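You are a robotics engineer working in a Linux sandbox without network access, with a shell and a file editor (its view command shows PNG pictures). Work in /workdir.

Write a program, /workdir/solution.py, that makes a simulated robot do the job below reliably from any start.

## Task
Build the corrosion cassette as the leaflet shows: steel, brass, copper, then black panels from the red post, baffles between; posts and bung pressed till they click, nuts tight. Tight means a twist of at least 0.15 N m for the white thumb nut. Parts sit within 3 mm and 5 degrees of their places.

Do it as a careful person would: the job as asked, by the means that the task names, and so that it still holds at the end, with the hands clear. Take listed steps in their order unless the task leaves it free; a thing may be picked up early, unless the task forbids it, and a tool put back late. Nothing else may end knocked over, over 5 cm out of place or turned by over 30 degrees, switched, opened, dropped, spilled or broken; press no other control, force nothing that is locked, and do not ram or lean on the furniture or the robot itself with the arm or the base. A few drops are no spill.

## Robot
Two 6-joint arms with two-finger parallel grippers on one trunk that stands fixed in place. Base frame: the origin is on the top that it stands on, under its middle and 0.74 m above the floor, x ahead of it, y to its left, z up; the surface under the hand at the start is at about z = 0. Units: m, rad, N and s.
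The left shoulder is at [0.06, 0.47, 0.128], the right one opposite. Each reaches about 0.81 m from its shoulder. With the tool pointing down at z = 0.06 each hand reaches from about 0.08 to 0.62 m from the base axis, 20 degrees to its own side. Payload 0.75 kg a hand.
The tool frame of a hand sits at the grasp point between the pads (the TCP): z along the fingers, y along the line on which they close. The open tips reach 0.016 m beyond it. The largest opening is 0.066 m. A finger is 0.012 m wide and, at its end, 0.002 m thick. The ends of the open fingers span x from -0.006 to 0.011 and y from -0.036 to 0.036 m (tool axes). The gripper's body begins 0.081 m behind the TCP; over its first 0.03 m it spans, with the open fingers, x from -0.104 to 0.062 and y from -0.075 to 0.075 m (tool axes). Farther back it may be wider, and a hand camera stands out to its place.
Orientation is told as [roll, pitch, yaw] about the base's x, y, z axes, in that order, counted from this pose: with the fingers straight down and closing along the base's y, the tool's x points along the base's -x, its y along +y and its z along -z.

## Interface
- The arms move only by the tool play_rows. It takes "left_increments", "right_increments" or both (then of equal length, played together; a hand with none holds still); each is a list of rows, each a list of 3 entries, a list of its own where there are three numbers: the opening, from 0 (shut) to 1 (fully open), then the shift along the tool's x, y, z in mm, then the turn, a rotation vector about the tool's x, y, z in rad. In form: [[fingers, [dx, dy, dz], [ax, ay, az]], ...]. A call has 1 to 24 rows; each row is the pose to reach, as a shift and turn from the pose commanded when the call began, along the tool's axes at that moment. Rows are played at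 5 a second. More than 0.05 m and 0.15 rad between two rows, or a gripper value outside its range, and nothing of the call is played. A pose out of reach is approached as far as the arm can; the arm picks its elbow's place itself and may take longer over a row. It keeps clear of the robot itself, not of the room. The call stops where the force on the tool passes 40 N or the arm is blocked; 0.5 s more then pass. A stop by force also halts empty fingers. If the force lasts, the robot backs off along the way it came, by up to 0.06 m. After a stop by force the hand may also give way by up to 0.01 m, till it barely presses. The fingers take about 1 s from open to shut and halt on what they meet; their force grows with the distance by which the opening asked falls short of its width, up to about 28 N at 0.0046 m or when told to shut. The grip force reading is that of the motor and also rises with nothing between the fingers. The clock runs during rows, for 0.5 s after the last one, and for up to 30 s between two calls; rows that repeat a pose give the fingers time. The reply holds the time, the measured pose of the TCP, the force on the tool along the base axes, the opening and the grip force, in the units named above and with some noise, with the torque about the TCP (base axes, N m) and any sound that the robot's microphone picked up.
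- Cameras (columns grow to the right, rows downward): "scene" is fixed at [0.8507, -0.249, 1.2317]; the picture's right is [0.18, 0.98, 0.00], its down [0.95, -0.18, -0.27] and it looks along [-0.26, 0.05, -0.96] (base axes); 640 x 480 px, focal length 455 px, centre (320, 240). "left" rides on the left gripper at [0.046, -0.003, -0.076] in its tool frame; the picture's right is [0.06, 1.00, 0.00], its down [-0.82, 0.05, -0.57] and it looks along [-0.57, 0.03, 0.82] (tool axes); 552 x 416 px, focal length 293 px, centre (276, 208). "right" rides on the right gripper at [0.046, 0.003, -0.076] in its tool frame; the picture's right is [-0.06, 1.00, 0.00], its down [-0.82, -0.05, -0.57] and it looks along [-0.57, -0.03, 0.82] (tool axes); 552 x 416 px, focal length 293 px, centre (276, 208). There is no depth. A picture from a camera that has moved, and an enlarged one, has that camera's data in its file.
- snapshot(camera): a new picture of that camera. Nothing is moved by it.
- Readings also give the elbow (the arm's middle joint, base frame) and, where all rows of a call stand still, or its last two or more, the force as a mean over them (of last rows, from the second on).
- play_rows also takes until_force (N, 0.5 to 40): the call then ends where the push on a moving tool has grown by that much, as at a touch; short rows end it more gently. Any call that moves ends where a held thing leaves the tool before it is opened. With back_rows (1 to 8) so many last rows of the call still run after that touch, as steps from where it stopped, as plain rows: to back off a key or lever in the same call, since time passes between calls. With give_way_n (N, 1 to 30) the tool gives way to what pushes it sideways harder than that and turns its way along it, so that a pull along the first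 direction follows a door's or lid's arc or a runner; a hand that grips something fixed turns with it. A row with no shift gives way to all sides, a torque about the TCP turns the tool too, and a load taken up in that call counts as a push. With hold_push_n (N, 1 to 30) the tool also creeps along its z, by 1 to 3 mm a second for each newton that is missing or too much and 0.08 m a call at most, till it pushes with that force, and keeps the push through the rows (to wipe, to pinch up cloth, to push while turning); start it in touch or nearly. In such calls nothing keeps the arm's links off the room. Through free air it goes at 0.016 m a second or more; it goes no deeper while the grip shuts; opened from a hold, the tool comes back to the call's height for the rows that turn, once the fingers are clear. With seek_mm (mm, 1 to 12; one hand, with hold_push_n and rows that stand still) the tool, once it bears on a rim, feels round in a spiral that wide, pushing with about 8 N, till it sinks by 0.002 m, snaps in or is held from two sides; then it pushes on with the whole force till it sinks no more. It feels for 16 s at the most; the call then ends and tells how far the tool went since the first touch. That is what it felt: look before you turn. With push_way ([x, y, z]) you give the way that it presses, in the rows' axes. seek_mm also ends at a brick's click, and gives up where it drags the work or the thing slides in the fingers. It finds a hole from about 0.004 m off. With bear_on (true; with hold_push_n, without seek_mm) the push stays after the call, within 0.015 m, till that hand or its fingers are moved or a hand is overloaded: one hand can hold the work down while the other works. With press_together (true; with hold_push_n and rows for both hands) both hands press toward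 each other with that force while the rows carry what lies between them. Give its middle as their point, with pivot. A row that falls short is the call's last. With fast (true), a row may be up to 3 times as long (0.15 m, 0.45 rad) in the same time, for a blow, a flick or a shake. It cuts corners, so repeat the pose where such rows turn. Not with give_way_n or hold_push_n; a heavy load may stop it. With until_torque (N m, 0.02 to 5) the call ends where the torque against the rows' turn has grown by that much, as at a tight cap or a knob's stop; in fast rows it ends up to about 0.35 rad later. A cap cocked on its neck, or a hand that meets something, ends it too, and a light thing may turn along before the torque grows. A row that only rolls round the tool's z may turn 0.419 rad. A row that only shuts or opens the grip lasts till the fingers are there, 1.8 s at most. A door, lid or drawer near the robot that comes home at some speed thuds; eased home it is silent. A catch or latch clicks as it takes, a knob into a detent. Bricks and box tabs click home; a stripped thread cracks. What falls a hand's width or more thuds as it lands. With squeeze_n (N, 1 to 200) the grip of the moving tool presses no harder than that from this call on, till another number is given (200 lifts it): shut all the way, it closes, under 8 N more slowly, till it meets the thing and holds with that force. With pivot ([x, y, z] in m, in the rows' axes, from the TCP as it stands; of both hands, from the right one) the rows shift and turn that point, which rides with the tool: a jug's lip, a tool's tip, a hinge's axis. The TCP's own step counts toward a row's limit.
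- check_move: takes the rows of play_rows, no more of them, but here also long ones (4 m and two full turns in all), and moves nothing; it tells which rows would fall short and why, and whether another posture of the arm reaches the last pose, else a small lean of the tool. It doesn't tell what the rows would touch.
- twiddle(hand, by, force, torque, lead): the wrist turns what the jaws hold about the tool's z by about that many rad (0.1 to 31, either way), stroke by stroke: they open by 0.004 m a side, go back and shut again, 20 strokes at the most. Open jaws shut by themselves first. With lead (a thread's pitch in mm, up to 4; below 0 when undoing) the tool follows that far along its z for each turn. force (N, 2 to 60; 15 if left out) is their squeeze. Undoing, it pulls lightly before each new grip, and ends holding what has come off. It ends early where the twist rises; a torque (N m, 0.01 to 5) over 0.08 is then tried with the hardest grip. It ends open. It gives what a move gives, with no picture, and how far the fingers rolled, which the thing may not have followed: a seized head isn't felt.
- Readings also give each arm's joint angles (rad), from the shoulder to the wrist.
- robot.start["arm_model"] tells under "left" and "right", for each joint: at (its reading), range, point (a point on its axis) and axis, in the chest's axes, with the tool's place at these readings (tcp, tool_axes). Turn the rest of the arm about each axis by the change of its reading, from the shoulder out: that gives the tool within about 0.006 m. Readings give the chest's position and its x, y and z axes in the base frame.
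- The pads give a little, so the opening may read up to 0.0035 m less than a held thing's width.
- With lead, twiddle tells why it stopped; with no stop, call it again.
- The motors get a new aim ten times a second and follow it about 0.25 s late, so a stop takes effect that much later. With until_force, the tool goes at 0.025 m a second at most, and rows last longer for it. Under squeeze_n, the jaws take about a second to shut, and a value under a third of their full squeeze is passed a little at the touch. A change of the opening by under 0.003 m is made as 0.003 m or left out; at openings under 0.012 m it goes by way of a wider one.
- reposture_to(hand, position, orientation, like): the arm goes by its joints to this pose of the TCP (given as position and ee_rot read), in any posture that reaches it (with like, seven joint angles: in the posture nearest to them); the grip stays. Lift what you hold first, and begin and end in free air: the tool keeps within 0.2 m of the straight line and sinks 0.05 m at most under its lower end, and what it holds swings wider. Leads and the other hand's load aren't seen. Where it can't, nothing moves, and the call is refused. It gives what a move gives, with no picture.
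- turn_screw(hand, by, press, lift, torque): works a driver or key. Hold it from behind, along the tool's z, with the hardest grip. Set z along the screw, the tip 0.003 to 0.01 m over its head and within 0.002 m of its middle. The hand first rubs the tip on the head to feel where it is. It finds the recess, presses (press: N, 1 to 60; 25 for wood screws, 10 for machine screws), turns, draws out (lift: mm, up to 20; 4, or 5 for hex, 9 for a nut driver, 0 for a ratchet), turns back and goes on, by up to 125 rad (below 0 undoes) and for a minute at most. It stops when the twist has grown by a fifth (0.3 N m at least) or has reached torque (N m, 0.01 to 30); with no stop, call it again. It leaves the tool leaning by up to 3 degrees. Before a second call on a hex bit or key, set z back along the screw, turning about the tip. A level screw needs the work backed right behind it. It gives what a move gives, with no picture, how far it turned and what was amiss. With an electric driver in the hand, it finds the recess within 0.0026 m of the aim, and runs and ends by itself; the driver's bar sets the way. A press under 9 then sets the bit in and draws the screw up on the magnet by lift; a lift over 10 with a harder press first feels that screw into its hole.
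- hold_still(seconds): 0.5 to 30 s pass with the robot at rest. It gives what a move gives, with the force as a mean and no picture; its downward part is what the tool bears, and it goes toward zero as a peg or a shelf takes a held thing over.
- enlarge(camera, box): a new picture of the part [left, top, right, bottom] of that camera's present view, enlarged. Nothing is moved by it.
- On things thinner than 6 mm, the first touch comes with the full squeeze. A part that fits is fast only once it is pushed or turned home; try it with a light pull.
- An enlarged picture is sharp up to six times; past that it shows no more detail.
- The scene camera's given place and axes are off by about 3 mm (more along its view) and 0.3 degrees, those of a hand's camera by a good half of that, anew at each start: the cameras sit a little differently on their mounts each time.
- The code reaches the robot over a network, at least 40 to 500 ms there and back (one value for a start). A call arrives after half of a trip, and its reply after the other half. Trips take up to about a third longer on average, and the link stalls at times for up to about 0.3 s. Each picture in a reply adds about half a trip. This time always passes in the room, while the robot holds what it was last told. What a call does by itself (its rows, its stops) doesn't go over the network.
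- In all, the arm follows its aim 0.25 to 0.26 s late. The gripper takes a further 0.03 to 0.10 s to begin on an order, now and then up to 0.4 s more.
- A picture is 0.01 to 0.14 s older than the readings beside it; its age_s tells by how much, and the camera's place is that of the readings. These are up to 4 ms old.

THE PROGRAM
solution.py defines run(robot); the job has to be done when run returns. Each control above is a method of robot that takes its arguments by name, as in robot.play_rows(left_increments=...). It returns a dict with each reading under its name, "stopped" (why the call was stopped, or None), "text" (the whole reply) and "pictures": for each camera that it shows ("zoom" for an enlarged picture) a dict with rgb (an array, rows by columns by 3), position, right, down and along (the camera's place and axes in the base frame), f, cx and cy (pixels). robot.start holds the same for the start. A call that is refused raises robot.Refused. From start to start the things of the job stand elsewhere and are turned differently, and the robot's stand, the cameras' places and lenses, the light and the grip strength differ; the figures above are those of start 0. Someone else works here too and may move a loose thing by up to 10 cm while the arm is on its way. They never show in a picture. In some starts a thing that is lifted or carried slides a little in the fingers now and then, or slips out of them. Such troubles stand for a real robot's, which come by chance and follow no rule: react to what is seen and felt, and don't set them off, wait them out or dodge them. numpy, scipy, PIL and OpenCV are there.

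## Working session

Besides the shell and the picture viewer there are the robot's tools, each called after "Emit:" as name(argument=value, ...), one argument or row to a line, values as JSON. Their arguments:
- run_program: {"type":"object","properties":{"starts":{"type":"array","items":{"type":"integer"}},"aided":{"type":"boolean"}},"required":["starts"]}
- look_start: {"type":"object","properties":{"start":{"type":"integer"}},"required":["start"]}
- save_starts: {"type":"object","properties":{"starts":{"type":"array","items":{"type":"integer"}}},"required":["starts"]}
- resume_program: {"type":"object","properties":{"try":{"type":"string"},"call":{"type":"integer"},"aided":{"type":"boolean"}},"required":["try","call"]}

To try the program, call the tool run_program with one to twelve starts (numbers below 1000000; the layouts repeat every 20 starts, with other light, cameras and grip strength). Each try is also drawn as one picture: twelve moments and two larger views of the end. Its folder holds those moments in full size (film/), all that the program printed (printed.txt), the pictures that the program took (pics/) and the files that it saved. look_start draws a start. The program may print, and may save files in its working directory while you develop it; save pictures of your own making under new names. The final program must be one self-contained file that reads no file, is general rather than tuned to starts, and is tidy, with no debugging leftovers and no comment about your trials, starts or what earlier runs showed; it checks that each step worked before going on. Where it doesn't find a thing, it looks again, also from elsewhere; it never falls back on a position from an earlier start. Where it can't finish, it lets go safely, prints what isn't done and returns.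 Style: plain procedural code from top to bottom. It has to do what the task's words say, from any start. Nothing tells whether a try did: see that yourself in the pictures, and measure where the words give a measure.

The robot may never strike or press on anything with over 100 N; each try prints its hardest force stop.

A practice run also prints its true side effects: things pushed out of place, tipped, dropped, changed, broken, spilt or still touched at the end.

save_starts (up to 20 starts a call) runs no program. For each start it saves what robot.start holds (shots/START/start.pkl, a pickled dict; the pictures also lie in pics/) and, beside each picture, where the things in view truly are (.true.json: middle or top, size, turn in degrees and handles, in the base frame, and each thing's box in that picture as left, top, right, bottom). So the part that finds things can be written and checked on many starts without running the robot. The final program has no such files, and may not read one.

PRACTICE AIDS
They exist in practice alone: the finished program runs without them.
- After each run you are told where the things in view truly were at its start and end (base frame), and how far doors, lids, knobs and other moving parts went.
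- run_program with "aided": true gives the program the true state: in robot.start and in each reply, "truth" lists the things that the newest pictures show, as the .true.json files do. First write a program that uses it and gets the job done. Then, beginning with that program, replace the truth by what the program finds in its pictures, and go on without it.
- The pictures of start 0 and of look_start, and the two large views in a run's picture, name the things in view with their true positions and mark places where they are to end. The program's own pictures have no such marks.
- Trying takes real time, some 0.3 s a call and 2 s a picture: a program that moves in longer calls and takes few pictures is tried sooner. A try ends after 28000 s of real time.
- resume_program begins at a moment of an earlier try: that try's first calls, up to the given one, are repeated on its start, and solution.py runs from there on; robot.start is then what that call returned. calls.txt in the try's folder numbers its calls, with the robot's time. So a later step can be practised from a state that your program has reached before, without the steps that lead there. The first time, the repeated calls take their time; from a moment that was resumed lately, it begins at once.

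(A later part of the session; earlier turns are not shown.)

```bash
cd /workdir; ls; ls dev; wc -l dev/p*.py
```

```text
dev
pics
runs
shots
solution.py
start0
_cfg.py
cal.pkl
dbg.py
e1.py
e2.py
e3.py
e4.py
e5.py
e6.py
e7.py
e8.py
e9.py
go.py
lay.py
lib0.py
mk.sh
old_p9b.txt
p0_geom.py
p1_shapes.py
p2_parts.py
p3_vision.py
p4_state.py
p5_rows.py
p5z_kinds.py
p6_room.py
p6t_travel.py
p7_look.py
p8_find.py
p9a_plan.py
p9b_handle.py
p9c_nuts.py
p9d_run.py
s1.txt
s2.txt
sim.py
t1.py
t10.py
t11.py
t12.py
t13.py
t14.py
t15.py
t16.py
t17.py
t18.py
t19.py
t2.py
t20.py
t3.py
t4.py
t5.py
t6.py
t7.py
t8.py
t9.py
u.py
util.py
v.py
x1.py
x2.py
x3.py
x4.py
    88 dev/p0_geom.py
    91 dev/p1_shapes.py
    62 dev/p2_parts.py
   179 dev/p3_vision.py
   206 dev/p4_state.py
   158 dev/p5_rows.py
    61 dev/p5z_kinds.py
   105 dev/p6_room.py
    65 dev/p6t_travel.py
   137 dev/p7_look.py
   326 dev/p8_find.py
   140 dev/p9a_plan.py
   328 dev/p9b_handle.py
    83 dev/p9c_nuts.py
    98 dev/p9d_run.py
  2127 total
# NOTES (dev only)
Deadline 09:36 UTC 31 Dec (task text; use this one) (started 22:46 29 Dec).
```

```bash
cd /workdir/dev; cat p0_geom.py p1_shapes.py p2_parts.py p3_vision.py
```

```text
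import cv2
import numpy as np
from scipy.ndimage import distance_transform_edt
from scipy.optimize import linear_sum_assignment
from scipy.spatial import ConvexHull, cKDTree
from scipy.spatial.transform import Rotation

MM = 0.001
X, Y, Z = np.eye(3)
DOWN = np.diag([-1.0, 1.0, -1.0])
RANDOM = np.random.default_rng(0)


# ---------------------------------------------------------------- frames

def unit(v):
    v = np.asarray(v, float)
    return v / np.maximum(np.linalg.norm(v, axis=-1, keepdims=True), 1e-12)


def rot(vector):
    return Rotation.from_rotvec(vector).as_matrix()


def turn(axis, degrees):
    return rot(unit(axis) * np.radians(degrees))


def rotvec(R):
    return Rotation.from_matrix(R).as_rotvec()


def frame(R=np.eye(3), p=(0, 0, 0)):
    T = np.zeros(np.broadcast_shapes(np.shape(R)[:-2], np.shape(p)[:-1]) + (4, 4))
    T[..., :3, :3], T[..., :3, 3], T[..., 3, 3] = R, p, 1
    return T


def shift(x, y, z):
    """A frame shifted by so many millimetres."""
    return frame(p=np.array([x, y, z]) * MM)


def moved(T, d):
    return frame(T[..., :3, :3], T[..., :3, 3] + d)


def inv(T):
    back = np.swapaxes(T[..., :3, :3], -1, -2)
    return frame(back, -(back @ T[..., :3, 3:])[..., 0])


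def apply(T, points):
    """Points carried by one frame, or by each of a stack of frames."""
    if T.ndim == 2:
        return np.asarray(points) @ T[:3, :3].T + T[:3, 3]
    return points @ np.swapaxes(T[..., :3, :3], -1, -2) + T[..., None, :3, 3]


def adjoint(T):
    """Takes a small step in the axes of T to a motion of the whole room."""
    R = T[:3, :3]
    return np.block([[R, np.cross(np.eye(3), T[:3, 3]) @ R], [np.zeros((3, 3)), R]])


def step_of(T):
    return np.r_[T[:3, 3], rotvec(T[:3, :3])]


def frame_of(step):
    return frame(rot(step[3:]), step[:3])


def between(A, B, s):
    return A @ frame_of(s * step_of(inv(A) @ B))


def angle(a, b):
    return np.degrees(np.arccos(np.clip(unit(a) @ unit(b), -1, 1)))


def swing(a, b):
    """The shortest rotation that takes direction a to direction b."""
    return turn(np.cross(a, b), angle(a, b))


def heading(v):
    return np.degrees(np.arctan2(v[1], v[0]))


# ---------------------------------------------------------------- shapes (given in millimetres)

def solid(corners, lined=True):
    """A convex body: its corners, its face planes and its sharp edges."""
    corners = np.array(corners, float) * MM
    planes = ConvexHull(corners).equations
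    planes = planes[np.unique(np.round(planes, 6) + 0.0, axis=0, return_index=True)[1]]
    on = np.abs(corners @ planes[:, :3].T + planes[:, 3]) < 1e-7
    lines = []
    for i in range(len(corners) if lined else 0):
        for j in range(i):
            faces = planes[on[i] & on[j], :3]
            if len(faces) == 2:
                lines.append((corners[i], corners[j]))
    return dict(corners=corners, planes=planes, lines=lines)


def box(x0, x1, y0, y1, z0, z1, lined=True):
    return solid([(x, y, z) for x in (x0, x1) for y in (y0, y1) for z in (z0, z1)], lined)


def ring_points(radius, z, x=0.0, y=0.0, n=16):
    a = np.arange(n) * 2 * np.pi / n
    return np.c_[x + radius * np.cos(a), y + radius * np.sin(a), np.full(n, float(z))]


def circle(radius, z, x=0.0, y=0.0):
    return outline(ring_points(radius, z, x, y, 8 * max(4, round(radius))))


def outline(corners):
    corners = np.array(corners, float) * MM
    return list(zip(corners, np.roll(corners, -1, 0)))


def square(half, z, x=0.0, y=0.0):
    return outline([(x + a * half, y + b * half, z) for a, b in ((1, 1), (1, -1), (-1, -1), (-1, 1))])


def rod(radius, z0, z1, x=0.0, y=0.0):
    """An upright cylinder; its side lines depend on where it is seen from."""
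    body = solid(np.r_[ring_points(radius, z0, x, y), ring_points(radius, z1, x, y)], False)
    body["lines"] = circle(radius, z0, x, y) + circle(radius, z1, x, y)
    body["rod"] = np.array([radius, z0, z1, x, y]) * MM
    return body


def shape(solids, marks=()):
    """A rigid thing: solids that hide what is behind them, and points along its true edges."""
    planes = np.zeros((len(solids), max(len(s["planes"]) for s in solids), 4))
    planes[:, :, 3] = -1
    for k, s in enumerate(solids):
        planes[k, :len(s["planes"])] = s["planes"]
    lines = [line for s in solids for line in s["lines"]]
    points, ways, marked = [np.zeros((0, 3))], [np.zeros((0, 3))], [np.zeros(0, bool)]
    for k, (a, b) in enumerate(lines + list(marks)):
        n = max(1, round(np.linalg.norm(b - a) / MM))
        points.append(a + np.outer((np.arange(n) + 0.5) / n, b - a))
        ways.append(np.tile(unit(b - a), (n, 1)))
        marked.append(np.full(n, k >= len(lines)))
    points, ways, marked = np.concatenate(points), np.concatenate(ways), np.concatenate(marked)
    u = unit(np.cross(ways, [0.31, 0.53, 0.79]))
    filled = np.zeros(len(points))
    for a in np.arange(24) * np.pi / 12:
        probe = points + 0.2 * MM * (np.cos(a) * u + np.sin(a) * np.cross(ways, u))
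        filled += ((planes[:, :, :3] @ probe.T + planes[:, :, 3:]) < 0).all(1).any(0)
    keep = marked | ((np.abs(filled - 12) > 1) & (filled < 22))
    bounds = np.array([[s["corners"].min(0), s["corners"].max(0)] for s in solids])
    return dict(solids=solids, planes=planes, points=points[keep], ways=ways[keep], bounds=bounds,
                corners=np.concatenate([s["corners"] for s in solids]), rods=[s["rod"] for s in solids if "rod" in s])


def skin(form, spacing):
    """Points spread over the surface of a shape, about so many millimetres apart."""
    points = []
    for body in form["solids"]:
        for a, b, c in body["corners"][ConvexHull(body["corners"]).simplices]:
            n = int(2 * max(np.linalg.norm(b - a), np.linalg.norm(c - a), np.linalg.norm(c - b)) / (spacing * MM)) + 1
            i, j = np.triu_indices(n + 1)
            points.append(a + np.outer(i, b - a) / n + np.outer(j - i, c - a) / n)
    points = np.concatenate([form["corners"]] + points)
    return points[np.sort(np.unique(np.floor(points / (spacing * MM) + 0.37), axis=0, return_index=True)[1])]


def gap_to(form, points):
    """About how far points are from a shape; below zero they are inside."""
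    points = points.astype(np.float32)
    return np.min([(points @ body["planes"][:, :3].T.astype(np.float32) + body["planes"][:, 3].astype(np.float32)).max(-1)
                   for body in form["solids"]], 0)


# ---------------------------------------------------------------- the kit

def tooth(x0, x1, y0, y1, z0, z1):
    outline_xz = ((x0, z0), (x1, z0), (x1, z1 - 3), (x1 - 2, z1), (x0 + 2, z1), (x0, z1 - 3))
    return solid([(x, y, z) for y in (y0, y1) for x, z in outline_xz])


def comb(slots, end, y0, y1, z0, z1):
    sides = [-end] + [x + side * 1.9 for x in slots for side in (-1, 1)] + [end]
    return [tooth(a, b, y0, y1, z0, z1) for a, b in zip(sides[::2], sides[1::2])]


def tag_holder(x, y, z):
    profile = ((1.9, 0), (6.2, 0), (6.2, 10.7), (4.1, 13.7), (3.9, 13.7), (1.9, 10.7))
    walls = [solid([(x + end, y + side * b, z + c) for end in (-21, 21) for b, c in profile]) for side in (-1, 1)]
    return walls + [box(x + a, x + a + 3, y - 6.4, y + 6.4, z, z + 13.7) for a in (-24, 21)]


def fingertip(side):
    body = solid([(x, side * y, z) for x, y, z in (
        (7.5, 0.05, 16.6), (-1.7, 0, 15.3), (7.5, 2.05, 16.6), (-1.7, 2, 15.3),
        (16.1, 17.45, -23.4), (16.1, 3.65, -23.4), (-16.3, 3.95, -23.4), (-16.3, 16.15, -23.4))])
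    return shape([dict(body, lines=[(a, b) for a, b in body["lines"] if max(a[2], b[2]) > 0])])


SLOTS = range(-100, 101, 20)
RACK_SLOTS = [(x, y) for y in (75, 0, -75) for x in (-63, -21, 21, 63)]
CUPS = ((-120.6, 52), (-58.6, 52))

BASE = shape(
    [box(-170, 170, -64, 64, 0, 18)] + tag_holder(70, -52, 18)
    + [rod(3, 18, 30.6, x, y) for x in (-119, 119) for y in (-24, 24)],
    [line for x in (-148, 148) for line in circle(16.85, 18, x) + circle(10, 18, x) + square(5.6, 18, x)]
    + circle(11.85, 18, -80, -48) + circle(7, 18, -80, -48))
RAIL = shape(
    [box(-127, -111, -7, 7, 0, 22), box(111, 127, -7, 7, 0, 22), box(-111, 111, -2, 7, 0, 8),
     solid([(x, y, z) for x in (-111, 111) for y, z in ((-7, 0), (-7, 22), (-4, 22), (-2, 19.7), (-2, 0))])]
    + comb(SLOTS, 111, -2, 7, 8, 21.9), circle(4.4, 22, -119) + circle(4.4, 22, 119))
PANEL = shape([box(-1.5, 1.5, -25, 25, 0, 60)])
TAG = shape([box(-20, 20, -1.5, 1.5, 0, 42)])
POST = shape([box(-5, 5, -5, 5, -13, 0), rod(9, 0, 69), rod(4, 69, 94.5)])
KEEPER = shape([box(-160, 160, -10, 10, 0, 12)], circle(5.4, 12, -148) + circle(5.4, 12, 148))
NUT = shape([rod(9, 0, 8), rod(13.7, 8, 20), rod(12.75, 19, 21)], circle(4.25, 21.05))
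BUNG = shape([rod(5, -8, 0), rod(9, 0, 15.6)])
RACK = shape([box(-94.4, 94.4, -135, 194, 0, 6)] + tag_holder(30, 152, 6)
             + [t for y in (-75, 0, 75) for t in comb((-63, -21, 21, 63), 75, y - 18, y + 18, 6, 20.2)])
BOARD = shape([box(-160.3, 169, -104.4, 84.6, 0, 6), rod(8.5, 6, 20, 123, 52)] + [rod(11.5, 6, 20, x, y) for x, y in CUPS])
SHEET = frame(turn(Y, -30))
LEAFLET = shape([solid(apply(SHEET, [(x, y, z) for x in (-3, 0) for y in (-210, 210) for z in (1, 298)]))])

FINGER_SECTIONS = ((16, -1.7, 7.5, 0, 2.1), (-35.5, -22.5, 21.5, 6, 25.5), (-56, -27, 26, 8, 27))
FINGERS = [shape([solid([(x, side * y, z) for z, x0, x1, y0, y1 in FINGER_SECTIONS for x in (x0, x1) for y in (y0, y1)]),
                  box(-19, 18, side * 8, side * 27.5, -77, -56)]) for side in (-1, 1)]
FINGERTIPS = [fingertip(side) for side in (-1, 1)]
GRIPPER = shape([box(-19, 18, -75, 75, -101, -77), box(-40, 28, -23, 23, -137, -86), box(18, 44, -5, 5, -93, -84),
                 solid([(x, y, z) for y in (-11, 11) for x, z in ((40, -84), (53, -75), (62, -87), (49, -96))]),
                 solid([(x, y, z) for y in (-24, 24) for x, z in ((-104, -94), (-117, -117), (-76, -138), (-66, -113))]),
                 box(-76, -40, -15, 15, -136, -113), box(-30, 30, -30, 30, -215, -137)])
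LINKS = [shape([box(-28, 28, -35, 35, -25, length + 25)]) for length in (306, 300)]
FOOT = shape([rod(110, 0, 15), rod(75, 15, 90)])


# ---------------------------------------------------------------- pictures

def camera_frame(picture):
    R = np.array([picture["right"], picture["down"], picture["along"]], float).T
    u, _, v = np.linalg.svd(R)
    return frame(u @ v, picture["position"])


def tone_of(rgb):
    return np.log(rgb.astype(np.float32) + 25)


def view_of(picture, T):
    """A picture with its lens and with the camera's frame T."""
    rgb = np.asarray(picture["rgb"])[:, :, :3]
    return dict(rgb=rgb, tone=tone_of(rgb), T=T, f=picture["f"],
                centre=np.array([picture["cx"] - 0.5, picture["cy"] - 0.5]), blurred={})


def project(view, points):
    c = apply(inv(view["T"]), points)
    return view["centre"] + view["f"] * c[..., :2] / np.maximum(c[..., 2:], 1e-3)


def on_level(view, pixels, z):
    """Where the rays through these pixels meet the height z."""
    flat = (np.asarray(pixels, float) - view["centre"]) / view["f"]
    rays = np.concatenate([flat, np.ones(flat.shape[:-1] + (1,))], -1) @ view["T"][:3, :3].T
    return view["T"][:3, 3] + rays * (z - view["T"][2, 3]) / np.minimum(rays[..., 2:], -1e-3)


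def inside(view, pixels, border=3):
    height, width = view["rgb"].shape[:2]
    return ((pixels > border) & (pixels < [width - 1 - border, height - 1 - border])).all(-1)


def sample(image, pixels):
    flat = pixels.reshape(-1, pixels.shape[-2], 2).astype(np.float32)
    out = cv2.remap(image, flat[..., 0], flat[..., 1], cv2.INTER_LINEAR, borderMode=cv2.BORDER_REPLICATE)
    return out.reshape(pixels.shape[:-1] + (-1,))


def hidden(points, eye, things, grow=-0.08 * MM):
    """Which points are cut off from the eye by any of the (shape, frame) pairs."""
    out = np.zeros(len(points), bool)
    for form, T in things:
        p, e = apply(inv(T), points), apply(inv(T), eye)
        d = e - p
        d[np.abs(d) < 1e-9] = 1e-9
        for planes, (low, high) in zip(form["planes"], form["bounds"]):
            a, b = (low - abs(grow) - p) / d, (high + abs(grow) - p) / d
            near = np.flatnonzero(~out & (np.minimum(a, b).max(1).clip(0) < np.maximum(a, b).min(1).clip(None, 1)))
            if len(near):
                gap = p[near] @ planes[:, :3].T + planes[:, 3] - grow
                rate = d[near] @ planes[:, :3].T + 1e-15
                t = -gap / rate
                out[near] = np.where(rate < 0, t, 0).max(1).clip(0) < np.where(rate > 0, t, 1).min(1).clip(None, 1)
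    return out


def edges_of(things, eye):
    """Points and directions along the edges of the (shape, frame) pairs, as seen from the eye."""
    points, ways = [], []
    for form, T in things:
        p, w = [form["points"]], [form["ways"]]
        e = apply(inv(T), eye)
        for radius, z0, z1, x, y in form["rods"]:
            far = np.hypot(e[0] - x, e[1] - y)
            for sign in (-1, 1) if far > 1.2 * radius else ():
                a = np.arctan2(e[1] - y, e[0] - x) + sign * np.arccos(radius / far)
                z = np.arange(z0 + 0.5 * MM, z1, MM)
                p.append(np.c_[np.full(len(z), x + radius * np.cos(a)), np.full(len(z), y + radius * np.sin(a)), z])
                w.append(np.tile(Z, (len(z), 1)))
        points.append(apply(T, np.concatenate(p)))
        ways.append(np.concatenate(w) @ T[:3, :3].T)
    return np.concatenate(points), np.concatenate(ways)


def visible_edges(view, things, screens, most):
    """Edge points of the things that the view should show, with their directions."""
    eye = view["T"][:3, 3]
    points, ways = edges_of(things, eye)
    pixels = project(view, points)
    keep = inside(view, pixels) & ((points - eye) @ view["T"][:3, 2] > 0.02)
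    keep &= np.linalg.norm(np.cross(ways, unit(points - eye)), axis=1) > 0.25
    order = np.flatnonzero(keep)
    order = order[np.random.default_rng(1).permutation(len(order))]
    order = order[np.sort(np.unique(np.c_[pixels[order] // 3, np.round(2 * ways[order])], axis=0, return_index=True)[1])]
    order = order[:4 * most]
    order = order[~hidden(points[order], eye, things)]
    order = order[~hidden(points[order], eye, screens, 1.0 * MM)][:most]
    return points[order], ways[order]


def edge_profiles(view, points, ways, T, reach):
    """Across each edge point: how sharply the picture changes, and how a step of frame T moves the point."""
    pixels = project(view, points)
    along = unit(project(view, points + 0.1 * MM * ways) - pixels)
    across = np.c_[-along[:, 1], along[:, 0]]
    pitch = max(0.5, reach / 14)
    offsets = np.arange(-16, 17) * pitch
    blur = round(max(0.7, 0.7 * pitch), 1)
    if blur not in view["blurred"]:
        view["blurred"][blur] = cv2.GaussianBlur(view["tone"], (0, 0), blur)
    grid = pixels[:, None] + offsets[None, :, None] * across[:, None]
    span = max(1.5, pitch) * along[:, None]
    before, middle, after = (sample(view["blurred"][blur], grid + s * span) for s in (-1, 0, 1))
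    mean = (before + middle + after) / 3
    change = (mean[:, 2:] - mean[:, :-2]) / (2 * pitch)
    drift = (after - before)[:, 1:-1] / (2 * max(1.5, pitch))
    size = [np.sqrt(c.mean(2) ** 2 + 4 * c.var(2)) * blur for c in (change, drift)]
    strength = np.maximum(size[0] - size[1], 0) * inside(view, grid[:, 1:-1], 1)
    arms = points - T[:3, 3]
    moves = [np.tile(a, (len(points), 1)) for a in T[:3, :3].T] + [np.cross(a, arms) for a in T[:3, :3].T]
    rates = np.stack([((project(view, points + 1e-5 * m) - pixels) * across).sum(1) / 1e-5 for m in moves], 1)
    return strength, offsets[1:-1], rates, pixels


def edge_peaks(strength, offsets):
    """The crests of the profiles: their exact offsets, and weights that saturate with contrast."""
    a, b, c = strength[:, :-2], strength[:, 1:-1], strength[:, 2:]
    crest = (b > a) & (b >= c) & (b > 0.004)
    where = offsets[1:-1] + (offsets[1] - offsets[0]) * 0.5 * (c - a) / np.maximum(2 * b - a - c, 1e-9) * crest
    return where, crest * b ** 2 / (b ** 2 + 0.016 ** 2) * (b / (b.max(1, keepdims=True) + 1e-9)) ** 0.3


def fit(views, parts, guess, spread, screens=(), search=True, most=350):
    """Fit the frame of a rigid group of (shape, local frame) pairs to the edges in the views.

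    spread is the covariance of the guess, as a step in its own axes. Returns the frame, the
    information that the edges gave, the share of them that was found and their number."""
    values, vectors = np.linalg.eigh(spread)
    root = vectors * np.sqrt(np.maximum(values, 1e-12))
    T, z, left = guess, np.zeros(6), np.eye(6)
    share, count = 0.0, 0
    for stage in range(5):
        things = [(form, T @ local) for form, local in parts]
        rows = []
        for view in views:
            points, ways = visible_edges(view, things, screens, most)
            if len(points) < 4:
                continue
            rates = edge_profiles(view, points, ways, T, 7)[2] @ root
            doubt = np.percentile(np.linalg.norm(rates @ left, axis=1), 80)
            reach = np.clip(2.5 * doubt, 7, 70)
            strength, offsets = edge_profiles(view, points, ways, T, reach)[:2]
            rows.append(edge_peaks(strength, offsets) + (rates, np.full(len(points), offsets[1] - offsets[0])))
        if not rows:
            return guess, np.zeros((6, 6)), 0.0, 0
        where, weight, rates, pitch = (np.concatenate(column) for column in zip(*rows))
        trust = min(1.0, 60 / len(pitch))
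        dz = np.zeros(6)
        if search and stage < 2:
            grid = np.arange(-16, 17)
            table = (weight[:, :, None] * np.exp(-0.5 * ((where / pitch[:, None])[:, :, None] - grid) ** 2)).max(1)
            pool = RANDOM.normal(size=(2500, 6)) @ left.T
            pool[0] = 0
            for size in (0.4, 0.25, 0.15, 0.08, 0):
                slots = np.clip(np.rint(pool @ (rates / pitch[:, None]).T).astype(int) + 16, 0, 32)
                score = 2 * trust * table[np.arange(len(pitch)), slots].sum(1) - 0.5 * ((z + pool) ** 2).sum(1)
                best = pool[np.argsort(-score)[:30]]
                pool = np.r_[best, np.repeat(best, 25, 0) + size * RANDOM.normal(size=(750, 6)) @ left.T]
            dz = best[0]
        for width in (2.5, 2.0, 1.6, 1.6, 1.6) if stage < 4 else (1.6, 1.6, 1.6):
            miss = where - (rates @ dz)[:, None]
            near = weight * np.exp(-0.5 * (miss / (width * pitch[:, None])) ** 2)
            total = near.sum(1)
            pull = (near * miss).sum(1) / (total + 1e-9)
            sure = trust * total / (total + 0.15) / (1.2 * pitch) ** 2
            knowledge = (rates * sure[:, None]).T @ rates + np.eye(6)
            dz = dz + np.linalg.solve(knowledge, rates.T @ (sure * pull) - z - dz)
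        share, count = float(np.mean(near.max(1) > 0.15)), len(pitch)
        z = z + dz
        T = guess @ frame_of(root @ z)
        left = np.linalg.cholesky(np.linalg.inv(knowledge) * 9 + np.eye(6) * 0.3 ** (2 * stage + 2))
    back = np.linalg.inv(root)
    return T, back.T @ (knowledge - np.eye(6)) @ back, share, count
```

```bash
cd /workdir/dev; cat p4_state.py p5_rows.py p5z_kinds.py
```

```text
# ---------------------------------------------------------------- the arms

HANDS = ("left", "right")
OTHER = {"left": "right", "right": "left"}
SIDE = {"left": 1, "right": -1}
UPPER, FORE, TOOL, CRANK = 0.3059, 0.300, 0.1997, 0.1963
LOWEST = np.array([-2.6, -1.2, 0.33, -2.8, 0.3, -2.93])
HIGHEST = np.array([2.6, 1.36, 2.7, 2.8, 2.1, 2.93])
ARM = {}
LINK = {}


def about(axis, angles):
    c, s = np.cos(angles)[..., None, None], np.sin(angles)[..., None, None]
    return c * np.eye(3) + s * np.cross(np.eye(3), axis) + (1 - c) * np.outer(axis, axis)


def chain(hand, q):
    """For joint angles q (waist, shoulder, elbow, forearm, wrist, roll): tool frame, elbow, wrist and axes."""
    q = np.asarray(q, float)
    waist = about(Z, q[..., 0])
    upper = waist @ about(Y, q[..., 1])
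    fore = upper @ about(Y, q[..., 2]) @ about(Z, q[..., 3])
    tool = fore @ about(Y, q[..., 4]) @ about(Z, q[..., 5])
    elbow = ARM[hand]["shoulder"] + UPPER * upper[..., 2]
    wrist = elbow + FORE * fore[..., 2]
    axes = (waist[..., 2], waist[..., 1], waist[..., 1], fore[..., 2], fore[..., 1], tool[..., 2])
    return frame(tool, wrist + TOOL * tool[..., 2]), elbow, wrist, axes


def tool_at(hand, q):
    return chain(hand, q)[0]


def joint_motions(hand, q):
    """The motion of the tool for a unit turn of each joint."""
    _, elbow, wrist, axes = chain(hand, q)
    points = 2 * [ARM[hand]["shoulder"]] + [elbow] + 3 * [wrist]
    return np.array([np.r_[np.cross(p, a), a] for p, a in zip(points, axes)]).T


def joints_for(hand, T):
    """Joint angles for one tool frame or a stack of them; out of reach, the elbow comes out straight."""
    w = T[..., :3, 3] - TOOL * T[..., :3, 2] - ARM[hand]["shoulder"]
    waist = np.arctan2(w[..., 1], w[..., 0])
    bend = np.arccos(np.clip(((w ** 2).sum(-1) - UPPER ** 2 - FORE ** 2) / (2 * UPPER * FORE), -1, 1))
    lean = np.arctan2(np.hypot(w[..., 0], w[..., 1]), w[..., 2])
    lean = lean - np.arctan2(FORE * np.sin(bend), UPPER + FORE * np.cos(bend))
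    M = about(Y, -lean - bend) @ about(Z, -waist) @ T[..., :3, :3]
    return np.stack([waist, lean, bend, np.arctan2(M[..., 1, 2], M[..., 0, 2]), np.arccos(np.clip(M[..., 2, 2], -1, 1)),
                     np.arctan2(M[..., 2, 1], -M[..., 2, 0])], -1)


def leeway(q):
    """How far the nearest joint is from the end of its useful range."""
    return np.minimum(q - LOWEST, HIGHEST - q).min(-1)


def take_readings(reply):
    """Keep a reply, and the joint angles that agree best with its joint and pose readings."""
    LINK["reply"] = reply
    for hand in HANDS:
        r, sign = reply[hand + "_joint angles"], -SIDE[hand]
        q = np.array([sign * r[0], r[1] + CRANK, r[3] - CRANK, sign * r[4], r[5], sign * r[6]])
        read = frame(Rotation.from_euler("xyz", reply[hand + "_ee_rot"]).as_matrix() @ DOWN, reply[hand + "_position"])
        T, weights = tool_at(hand, q), np.array([10, 10, 10, 1, 1, 1])
        J = weights[:, None] * (adjoint(inv(T)) @ joint_motions(hand, q))
        q = q + np.linalg.solve(J.T @ J + np.eye(6), J.T @ (weights * step_of(inv(T) @ read)))
        ARM[hand].update(q=q, read=read, width=reply[hand + "_width"])


# ---------------------------------------------------------------- belief: one Kalman filter over all frames

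NODES = {}
BELIEF = dict(P=np.zeros((0, 0)))


def doubt(millimetres, degrees):
    return np.diag(np.r_[np.ones(3) * millimetres * MM, np.radians(np.ones(3) * degrees)] ** 2)


def upright_doubt(T, millimetres, degrees):
    """A doubt that is given along the room's axes, as a step in the axes of T."""
    back = np.kron(np.eye(2), T[:3, :3].T)
    return back @ doubt(np.array(millimetres), np.array(degrees)) @ back.T


FLEX = doubt(1.0, 0.3)


def set_node(name, T, spread, parent=None, **more):
    """Begin anew with a frame of which nothing else is known."""
    if name not in NODES:
        size = len(BELIEF["P"])
        BELIEF["P"] = np.pad(BELIEF["P"], (0, 6))
        NODES[name] = dict(at=slice(size, size + 6))
    node, P = NODES[name], BELIEF["P"]
    node.update(T=T, parent=parent, **more)
    P[node["at"]], P[:, node["at"]] = 0, 0
    P[node["at"], node["at"]] = spread


def loosen(name, spread):
    BELIEF["P"][NODES[name]["at"], NODES[name]["at"]] += spread


def joints(hand):
    """The joint angles as they truly are."""
    return ARM[hand]["q"] + NODES[hand + " joints"]["offsets"]


def where(name):
    if name is None:
        return np.eye(4)
    node = NODES[name]
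    return (tool_at(name, joints(name)) if name in HANDS else where(node["parent"])) @ node["T"]


def sway(name):
    """How a frame moves in the room with each entry of the belief."""
    if name is None:
        return np.zeros((6, len(BELIEF["P"])))
    J = sway(NODES[name]["parent"])
    J[:, NODES[name]["at"]] += adjoint(where(name))
    if name in HANDS:
        J[:, NODES[name + " joints"]["at"]] += joint_motions(name, joints(name))
    return J


def sway_against(name, other):
    return adjoint(inv(where(name))) @ (sway(name) - sway(other))


def spread_against(name, other):
    H = sway_against(name, other)
    return H @ BELIEF["P"] @ H.T


def learn(H, information, pull):
    """Take in a measurement of H times the belief, given by its information matrix and vector."""
    P = BELIEF["P"]
    gain = P @ H.T @ np.linalg.inv(np.eye(len(H)) + information @ H @ P @ H.T)
    change = gain @ pull
    P = P - gain @ information @ H @ P
    BELIEF["P"] = (P + P.T) / 2
    for node in NODES.values():
        if "offsets" in node:
            node["offsets"] = node["offsets"] + change[node["at"]]
        else:
            node["T"] = node["T"] @ frame_of(change[node["at"]])


def assume(name, other, T, spread):
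    """Take in that a frame stands at T against another, within the given spread."""
    information = np.linalg.inv(spread)
    learn(sway_against(name, other), information, information @ step_of(inv(where(name)) @ where(other) @ T))


def attach(name, parent):
    """From now on a frame rides with another one (or with the room)."""
    node, H, P = NODES[name], sway_against(name, parent), BELIEF["P"]
    node.update(T=inv(where(parent)) @ where(name), parent=parent)
    P[node["at"]] = H @ P
    P[:, node["at"]] = P @ H.T


def forget_flex(hand, before):
    """What the arm bends beyond its joint offsets holds only near one posture."""
    step = step_of(inv(before) @ ARM[hand]["read"])
    keep = np.exp(-(np.linalg.norm(step[:3]) / 0.5 + np.linalg.norm(step[3:]) / 2.0))
    node, P = NODES[hand], BELIEF["P"]
    node["T"] = frame_of(keep * step_of(node["T"]))
    P[node["at"]] *= keep
    P[:, node["at"]] *= keep
    loosen(hand, (1 - keep ** 2) * FLEX)


def call(control, **arguments):
    reply = getattr(LINK["robot"], control)(**arguments)
    LINK["clicks"] += any(sound in str(reply.get("heard")) for sound in ("snap", "click"))
    if "left_position" in reply:
        before = {hand: ARM[hand]["read"] for hand in HANDS}
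        take_readings(reply)
        for hand in HANDS:
            forget_flex(hand, before[hand])
    return reply


def begin(robot):
    start = robot.start
    LINK.update({"robot": robot, "first pictures": start["pictures"], "clicks": 0})
    NODES.clear()
    BELIEF["P"] = np.zeros((0, 0))
    for hand in HANDS:
        ARM[hand] = dict(shoulder=np.add(start["arm_model"][hand]["point"][1], start["chest position"]),
                         opening=FULL_OPENING, holds=None)
    take_readings(start)
    set_node("scene lens", camera_frame(start["pictures"]["scene"]), doubt([3, 3, 5], 0.3))
    for hand in HANDS:
        begin_drive(hand)
        set_node(hand + " joints", None, np.diag(np.radians([1.2, 0.6, 0.6, 3, 3, 3]) ** 2), offsets=np.zeros(6))
        set_node(hand, np.eye(4), FLEX)
        ARM[hand]["mount"] = inv(ARM[hand]["read"]) @ camera_frame(start["pictures"][hand])
        set_node(hand + " lens", ARM[hand]["mount"], doubt(1.7, 0.25), hand)


# ---------------------------------------------------------------- moving along given joint angles

FULL_OPENING = 0.066
POSTURE_SAG = np.array([1.5, 4, 4, 2, 3, 2]) * 1e-3
STIFFNESS = np.array([60, 240, 280, 38, 100, 12])
AIM_NOISE = doubt(0.55, 0.13)


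class Trouble(Exception):
    """A step did not work out as planned."""


def begin_drive(hand):
    """The aim leads each joint by a sag under its load, a friction band and a part that depends on the posture."""
    arm = ARM[hand]
    arm["lag"] = np.r_[0, -2.7, -2, -10, 0, 0, 2, 6.5, 7, 2, 2.5, 3, np.zeros(6)] * 1e-3
    spread = np.r_[np.zeros(6), 0.1, 0.6, 0.8, 6, 8, 8, 0.7, 1.5, 2, 0.7, 0.8, 0.8] * 1e-3
    arm["lag spread"] = np.diag(np.r_[spread, POSTURE_SAG] ** 2)
    lose_aim(hand)


def lose_aim(hand):
    arm = ARM[hand]
    arm["lead"] = np.zeros(6)
    arm["aim"] = tool_at(hand, arm["q"] + lag_terms(hand, arm["q"], arm["lead"]) @ arm["lag"])
    arm["lag spread"][:6], arm["lag spread"][:, :6] = 0, 0
    arm["lag spread"][:6, :6] = adjoint(arm["aim"]) @ doubt(5, 0.6) @ adjoint(arm["aim"]).T


def lag_terms(hand, q, lead):
    T, elbow, wrist, _ = chain(hand, q)
    J, load = joint_motions(hand, q), np.zeros(6)
    for weight, point, count in ((6, (ARM[hand]["shoulder"] + 2 * elbow) / 3, 2), (9, (elbow + wrist) / 2, 3),
                                 (8, apply(T, [-0.01, 0, -0.125]), 6)):
        load[:count] -= weight * J[:, :count].T @ np.r_[Z, np.cross(point, Z)]
    return np.c_[np.diag(load), np.diag(lead * (1 + 0.14 * abs(load[1]) * np.eye(6)[1])), np.eye(6)]


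def learn_lag(hand, began, free):
    """After a move: where each joint stands in its friction band and, in free air, what its lag really is."""
    arm = ARM[hand]
    q, P = arm["q"], arm["lag spread"]
    keep = np.exp(-np.linalg.norm(q - began) / 1.2) * 0.99
    arm["lag"][12:] *= keep
    P[18:] *= keep
    P[:, 18:] *= keep
    P[18:, 18:] += np.diag((1 - keep ** 2) * POSTURE_SAG ** 2)
    lag = joints_for(hand, arm["aim"]) - q
    sag = lag_terms(hand, q, np.zeros(6)) @ arm["lag"]
    band = lag_terms(hand, q, np.ones(6)) @ arm["lag"] - sag
    slid = (np.abs(q - began) > 0.003) & ((q - began) * arm["lead"] > 0)
    arm["lead"] = np.where(slid, np.sign(q - began), np.clip((lag - sag) / band, -1, 1))
    if free and q[2] > 0.25:
        back = np.linalg.inv(joint_motions(hand, q))
        H = np.c_[-back, lag_terms(hand, q, arm["lead"])]
        noise = back @ adjoint(arm["aim"])
        noise = noise @ AIM_NOISE @ noise.T + np.diag(np.where(np.abs(arm["lead"]) < 1, 1.0, 0.2) ** 2 * band ** 2)
        gain = P @ H.T @ np.linalg.inv(H @ P @ H.T + noise)
        change = gain @ (lag - H[:, 6:] @ arm["lag"])
        arm["aim"] = frame_of(change[:6]) @ arm["aim"]
        arm["lag"] += change[6:]
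        arm["lag"][6:12] = np.maximum(arm["lag"][6:12], 1e-3)
        P -= gain @ H @ P


def grips_well(hand, width):
    return max(width - 5 * MM, 0.4 * MM) < ARM[hand]["width"] < width + 3 * MM


def check_grips():
    """A hand whose fingers have met has lost its part."""
    for hand, arm in ARM.items():
        if arm["holds"] and arm["width"] < 0.4 * MM:
            name, arm["holds"] = arm["holds"], None
            attach(name, None)
            NODES[name]["known"] = False
            raise Trouble(f"the {name} has slipped out of the {hand} hand")


def play(hand, path, free=True, **options):
    """Play one row for each set of true joint angles, aiming past sag and friction. Tells why it stopped, if it did."""
    arm = ARM[hand]
    goals = list(np.array(path) - NODES[hand + " joints"]["offsets"])
    while goals:
        at, began, aim, rows = arm["q"], arm["q"], arm["aim"], []
        while goals and len(rows) < 24:
            moving = np.abs(goals[0] - at) > 0.5e-3
            arm["lead"] = np.where(moving, np.sign(goals[0] - at), arm["lead"] * bool(rows))
            at = np.where(moving, goals[0], at)
            way = step_of(inv(aim) @ tool_at(hand, at + lag_terms(hand, at, arm["lead"]) @ arm["lag"]))
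            length = max(np.linalg.norm(way[:3]) / 0.047, np.linalg.norm(way[3:]) / 0.14)
            aim = aim @ frame_of(way / np.ceil(max(length, 1)))
            goals = goals[int(length <= 1):]
            step = step_of(inv(arm["aim"]) @ aim)
            rows.append([arm["opening"] / FULL_OPENING, (step[:3] / MM).tolist(), step[3:].tolist()])
        stopped = call("play_rows", **{hand + "_increments": rows}, **options)["stopped"]
        if stopped:
            lose_aim(hand)
        else:
            arm["aim"] = aim
            learn_lag(hand, began, free and not goals)
        check_grips()
        if stopped:
            return stopped
    return None


def joints_to(hand, T):
    """The true joint angles that bring the true tool to T."""
    return joints_for(hand, T @ inv(NODES[hand]["T"]))


def in_rows(hand, corners, pace=1.0):
    """Joint angles for rows along straight joint-space lines through the corners, eased at both ends."""
    fine = np.concatenate([np.linspace(a, b, 60, endpoint=False) for a, b in zip(corners, corners[1:])] + [corners[-1:]])
    tools = tool_at(hand, fine)
    shifts = np.linalg.norm(np.diff(tools[:, :3, 3], axis=0), axis=1) / 0.03
    turns = np.linalg.norm(rotvec(np.swapaxes(tools[:-1, :3, :3], 1, 2) @ tools[1:, :3, :3]), axis=1) / 0.1
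    effort = np.r_[0, np.cumsum(np.maximum(np.maximum(shifts, turns), np.abs(np.diff(fine, axis=0)).max(1) / 0.14))] / pace
    count = int(np.ceil(effort[-1])) + 2
    steps = np.minimum(1, np.minimum(np.arange(1, count + 1) / 2.5, np.arange(count - 1, -1, -1) / 3) + 0.02)
    marks = np.cumsum(steps) / steps.sum() * effort[-1]
    return np.stack([np.interp(marks, effort, column) for column in fine.T], 1)


def line_to(hand, T, step=0.01):
    """Joint angles for rows along a straight line from where the tool is, with a row of rest at the end."""
    here = where(hand)
    way = step_of(inv(here) @ T)
    count = int(max(np.linalg.norm(way[:3]) / step, np.linalg.norm(way[3:]) / 0.08)) + 1
    return joints_to(hand, np.array([between(here, T, min(1, (k + 1) / count)) for k in range(count + 1)]))


def miss_of(hand, T):
    step = step_of(inv(where(hand)) @ T)
    return max(np.linalg.norm(step[:3]), 0.08 * np.linalg.norm(step[3:]))


def settle(hand, T, within=1.0 * MM, tries=6):
    """Go straight to T in free air and correct until the readings agree."""
    for _ in range(tries):
        if miss_of(hand, T) < within:
            break
        play(hand, line_to(hand, T))
    return miss_of(hand, T)


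def lean_for(hand, point, force, torque=np.zeros(3)):
    """By how much each soft joint must be aimed past its place to bear on a point with a force and a torque."""
    return joint_motions(hand, joints(hand)).T @ np.r_[force, torque + np.cross(point, force)] / STIFFNESS


def set_fingers(hand, opening, squeeze=200):
    ARM[hand]["opening"] = float(np.clip(opening, 0, FULL_OPENING))
    row = [ARM[hand]["opening"] / FULL_OPENING, [0, 0, 0], [0, 0, 0]]
    return call("play_rows", **{hand + "_increments": [row] * 3}, squeeze_n=squeeze)


# ---------------------------------------------------------------- how each kind of part can lie and be held

def grips_at(sites, closings, width, tilts, way=-Z, beyond=8, cost=0.0):
    """Tool frames in a part's frame: pads on a site, closing along a line, tilted about that line."""
    out = []
    for site in sites:
        for y in closings:
            for tilt in tilts:
                z = turn(y, tilt) @ way
                G = frame(np.c_[np.cross(y, z), y, z], np.array(site) * MM) @ shift(-3, 0, beyond - 16)
                out.append((G, width * MM, cost + (min(abs(tilt), 180 - abs(tilt)) / 60) ** 2))
    return out


def kind_of(form, symmetry, rolls, depth, crown, grips, drop=0, steady=0, clicks=False):
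    """A kind of part. It may lie in any of the rolls and can be set down in the first few, as many as are steady.

    It goes into its place by depth, may be let go short of that by drop, and can be pushed on at its crown."""
    points = skin(form, 7)
    grips = [g for g in grips if gap_to(GRIPPER, apply(inv(g[0]), points)).min() > 6 * MM]
    frames, widths, costs = (np.array(column) for column in zip(*grips))
    low, high = points.min(0), points.max(0)
    hull = np.r_[form["corners"][ConvexHull(form["corners"]).vertices], points[RANDOM.permutation(len(points))[:40]]]
    return dict(form=form, skin=points, hull=hull, middle=(low + high) / 2, size=(high - low).max() / 2,
                turns=frame(about(Z, np.arange(symmetry) * 2 * np.pi / symmetry)),
                rests=np.array([frame(turn(axis, degrees)) for axis, degrees in rolls]),
                depth=depth * MM, crown=shift(*crown), drop=drop * MM, steady=steady, clicks=clicks,
                grips=frames, widths=widths, costs=costs)


TILTS = range(-60, 61, 15)
STEEP = range(-90, 91, 15)
UPRIGHT, ON_SIDE, ON_OTHER_SIDE, ON_HEAD = ((X, degrees) for degrees in (0, 90, -90, 180))
KINDS = dict(
    bung=kind_of(BUNG, 24, (ON_SIDE, ON_HEAD, UPRIGHT), 8, (0, 0, 15.6),
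                 grips_at([(0, 0, 9)], [Y], 18, range(-150, 151, 15), beyond=4)
                 + grips_at([(0, 0, 9)], [Y], 18, range(-150, 151, 15), beyond=2, cost=1.5)
                 + grips_at([(0, 0, 3.8)], [Z, -Z], 23.6, [0], X, 2.5, 3), steady=2, clicks=True),
    rail=kind_of(RAIL, 1, (UPRIGHT, ON_SIDE, ON_OTHER_SIDE, ON_HEAD), 14, (10, 0, 22), [
        grip for x, cost in ((10, 0), (30, 2)) for sites in [[(-x, 0, 13), (x, 0, 13)]] for grip in
        grips_at(sites, [Y, -Y], 14, [*TILTS, 150, 180, -150], cost=cost)
        + [g for way in (Y, -Y) for g in grips_at(np.subtract(sites, [0, 0, 2]), [Z, -Z], 22, (-30, 0, 30), way, 4, cost + 2)]]),
    panel=kind_of(PANEL, 2, ((Y, 90),), 14, (0, 0, 60), grips_at([(0, 0, 50)], [X], 3, TILTS)
                  + grips_at([(0, -13, 50), (0, 13, 50)], [X], 3, STEEP, cost=0.3)
                  + grips_at([(0, 0, 30)], [Y], 50, (-90, 90), beyond=1.5, cost=4)),
    post=kind_of(POST, 4, (ON_SIDE, UPRIGHT), 13, (0, 0, 69), [
        grip for z, cost in ((58, 0), (40, 0.5), (22, 1)) for grip in
        grips_at([(0, 0, z)], [turn(Z, a) @ Y for a in (0, 30, 60)], 18, STEEP, beyond=7, cost=cost)], clicks=True),
    keeper=kind_of(KEEPER, 2, (UPRIGHT, ON_SIDE), 26, (0, 0, 12), [
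        grip for x, cost in ((0, 0), (15, 0.7), (30, 2.5)) for sites in [[(-x, 0, 7.5), (x, 0, 7.5)]] for grip in
        grips_at(sites, [Y], 20, TILTS, beyond=6.5, cost=cost)
        + [g for way in (Y, -Y) for g in grips_at(np.subtract(sites, [0, 0, 1.5]), [Z], 12, (-30, 0, 30), way, 6, cost + 2)]], drop=4),
    nut=kind_of(NUT, 24, (UPRIGHT, ON_HEAD, ON_SIDE), 6.5, (0, 0, 21),
                grips_at([(0, 0, 14.5)], [Y], 27.4, range(-180, 180, 15), beyond=6), steady=3),
    tag=kind_of(TAG, 1, (ON_SIDE, ON_OTHER_SIDE), 14, (0, 0, 42),
                grips_at([(x, 0, 35) for x in (-12, 0, 12)], [Y, -Y], 3, STEEP, beyond=6)
                + grips_at([(x, 0, 38) for x in (-13, 0, 13)], [Y, -Y], 3, TILTS, beyond=2.5, cost=1.5)
                + grips_at([(0, 0, 35)], [X, -X], 40, (-15, 0, 15), beyond=6, cost=0.5)
                + grips_at([(0, 0, 21)], [X, -X], 40, (-90, 90), beyond=1.5, cost=4), drop=7))
```

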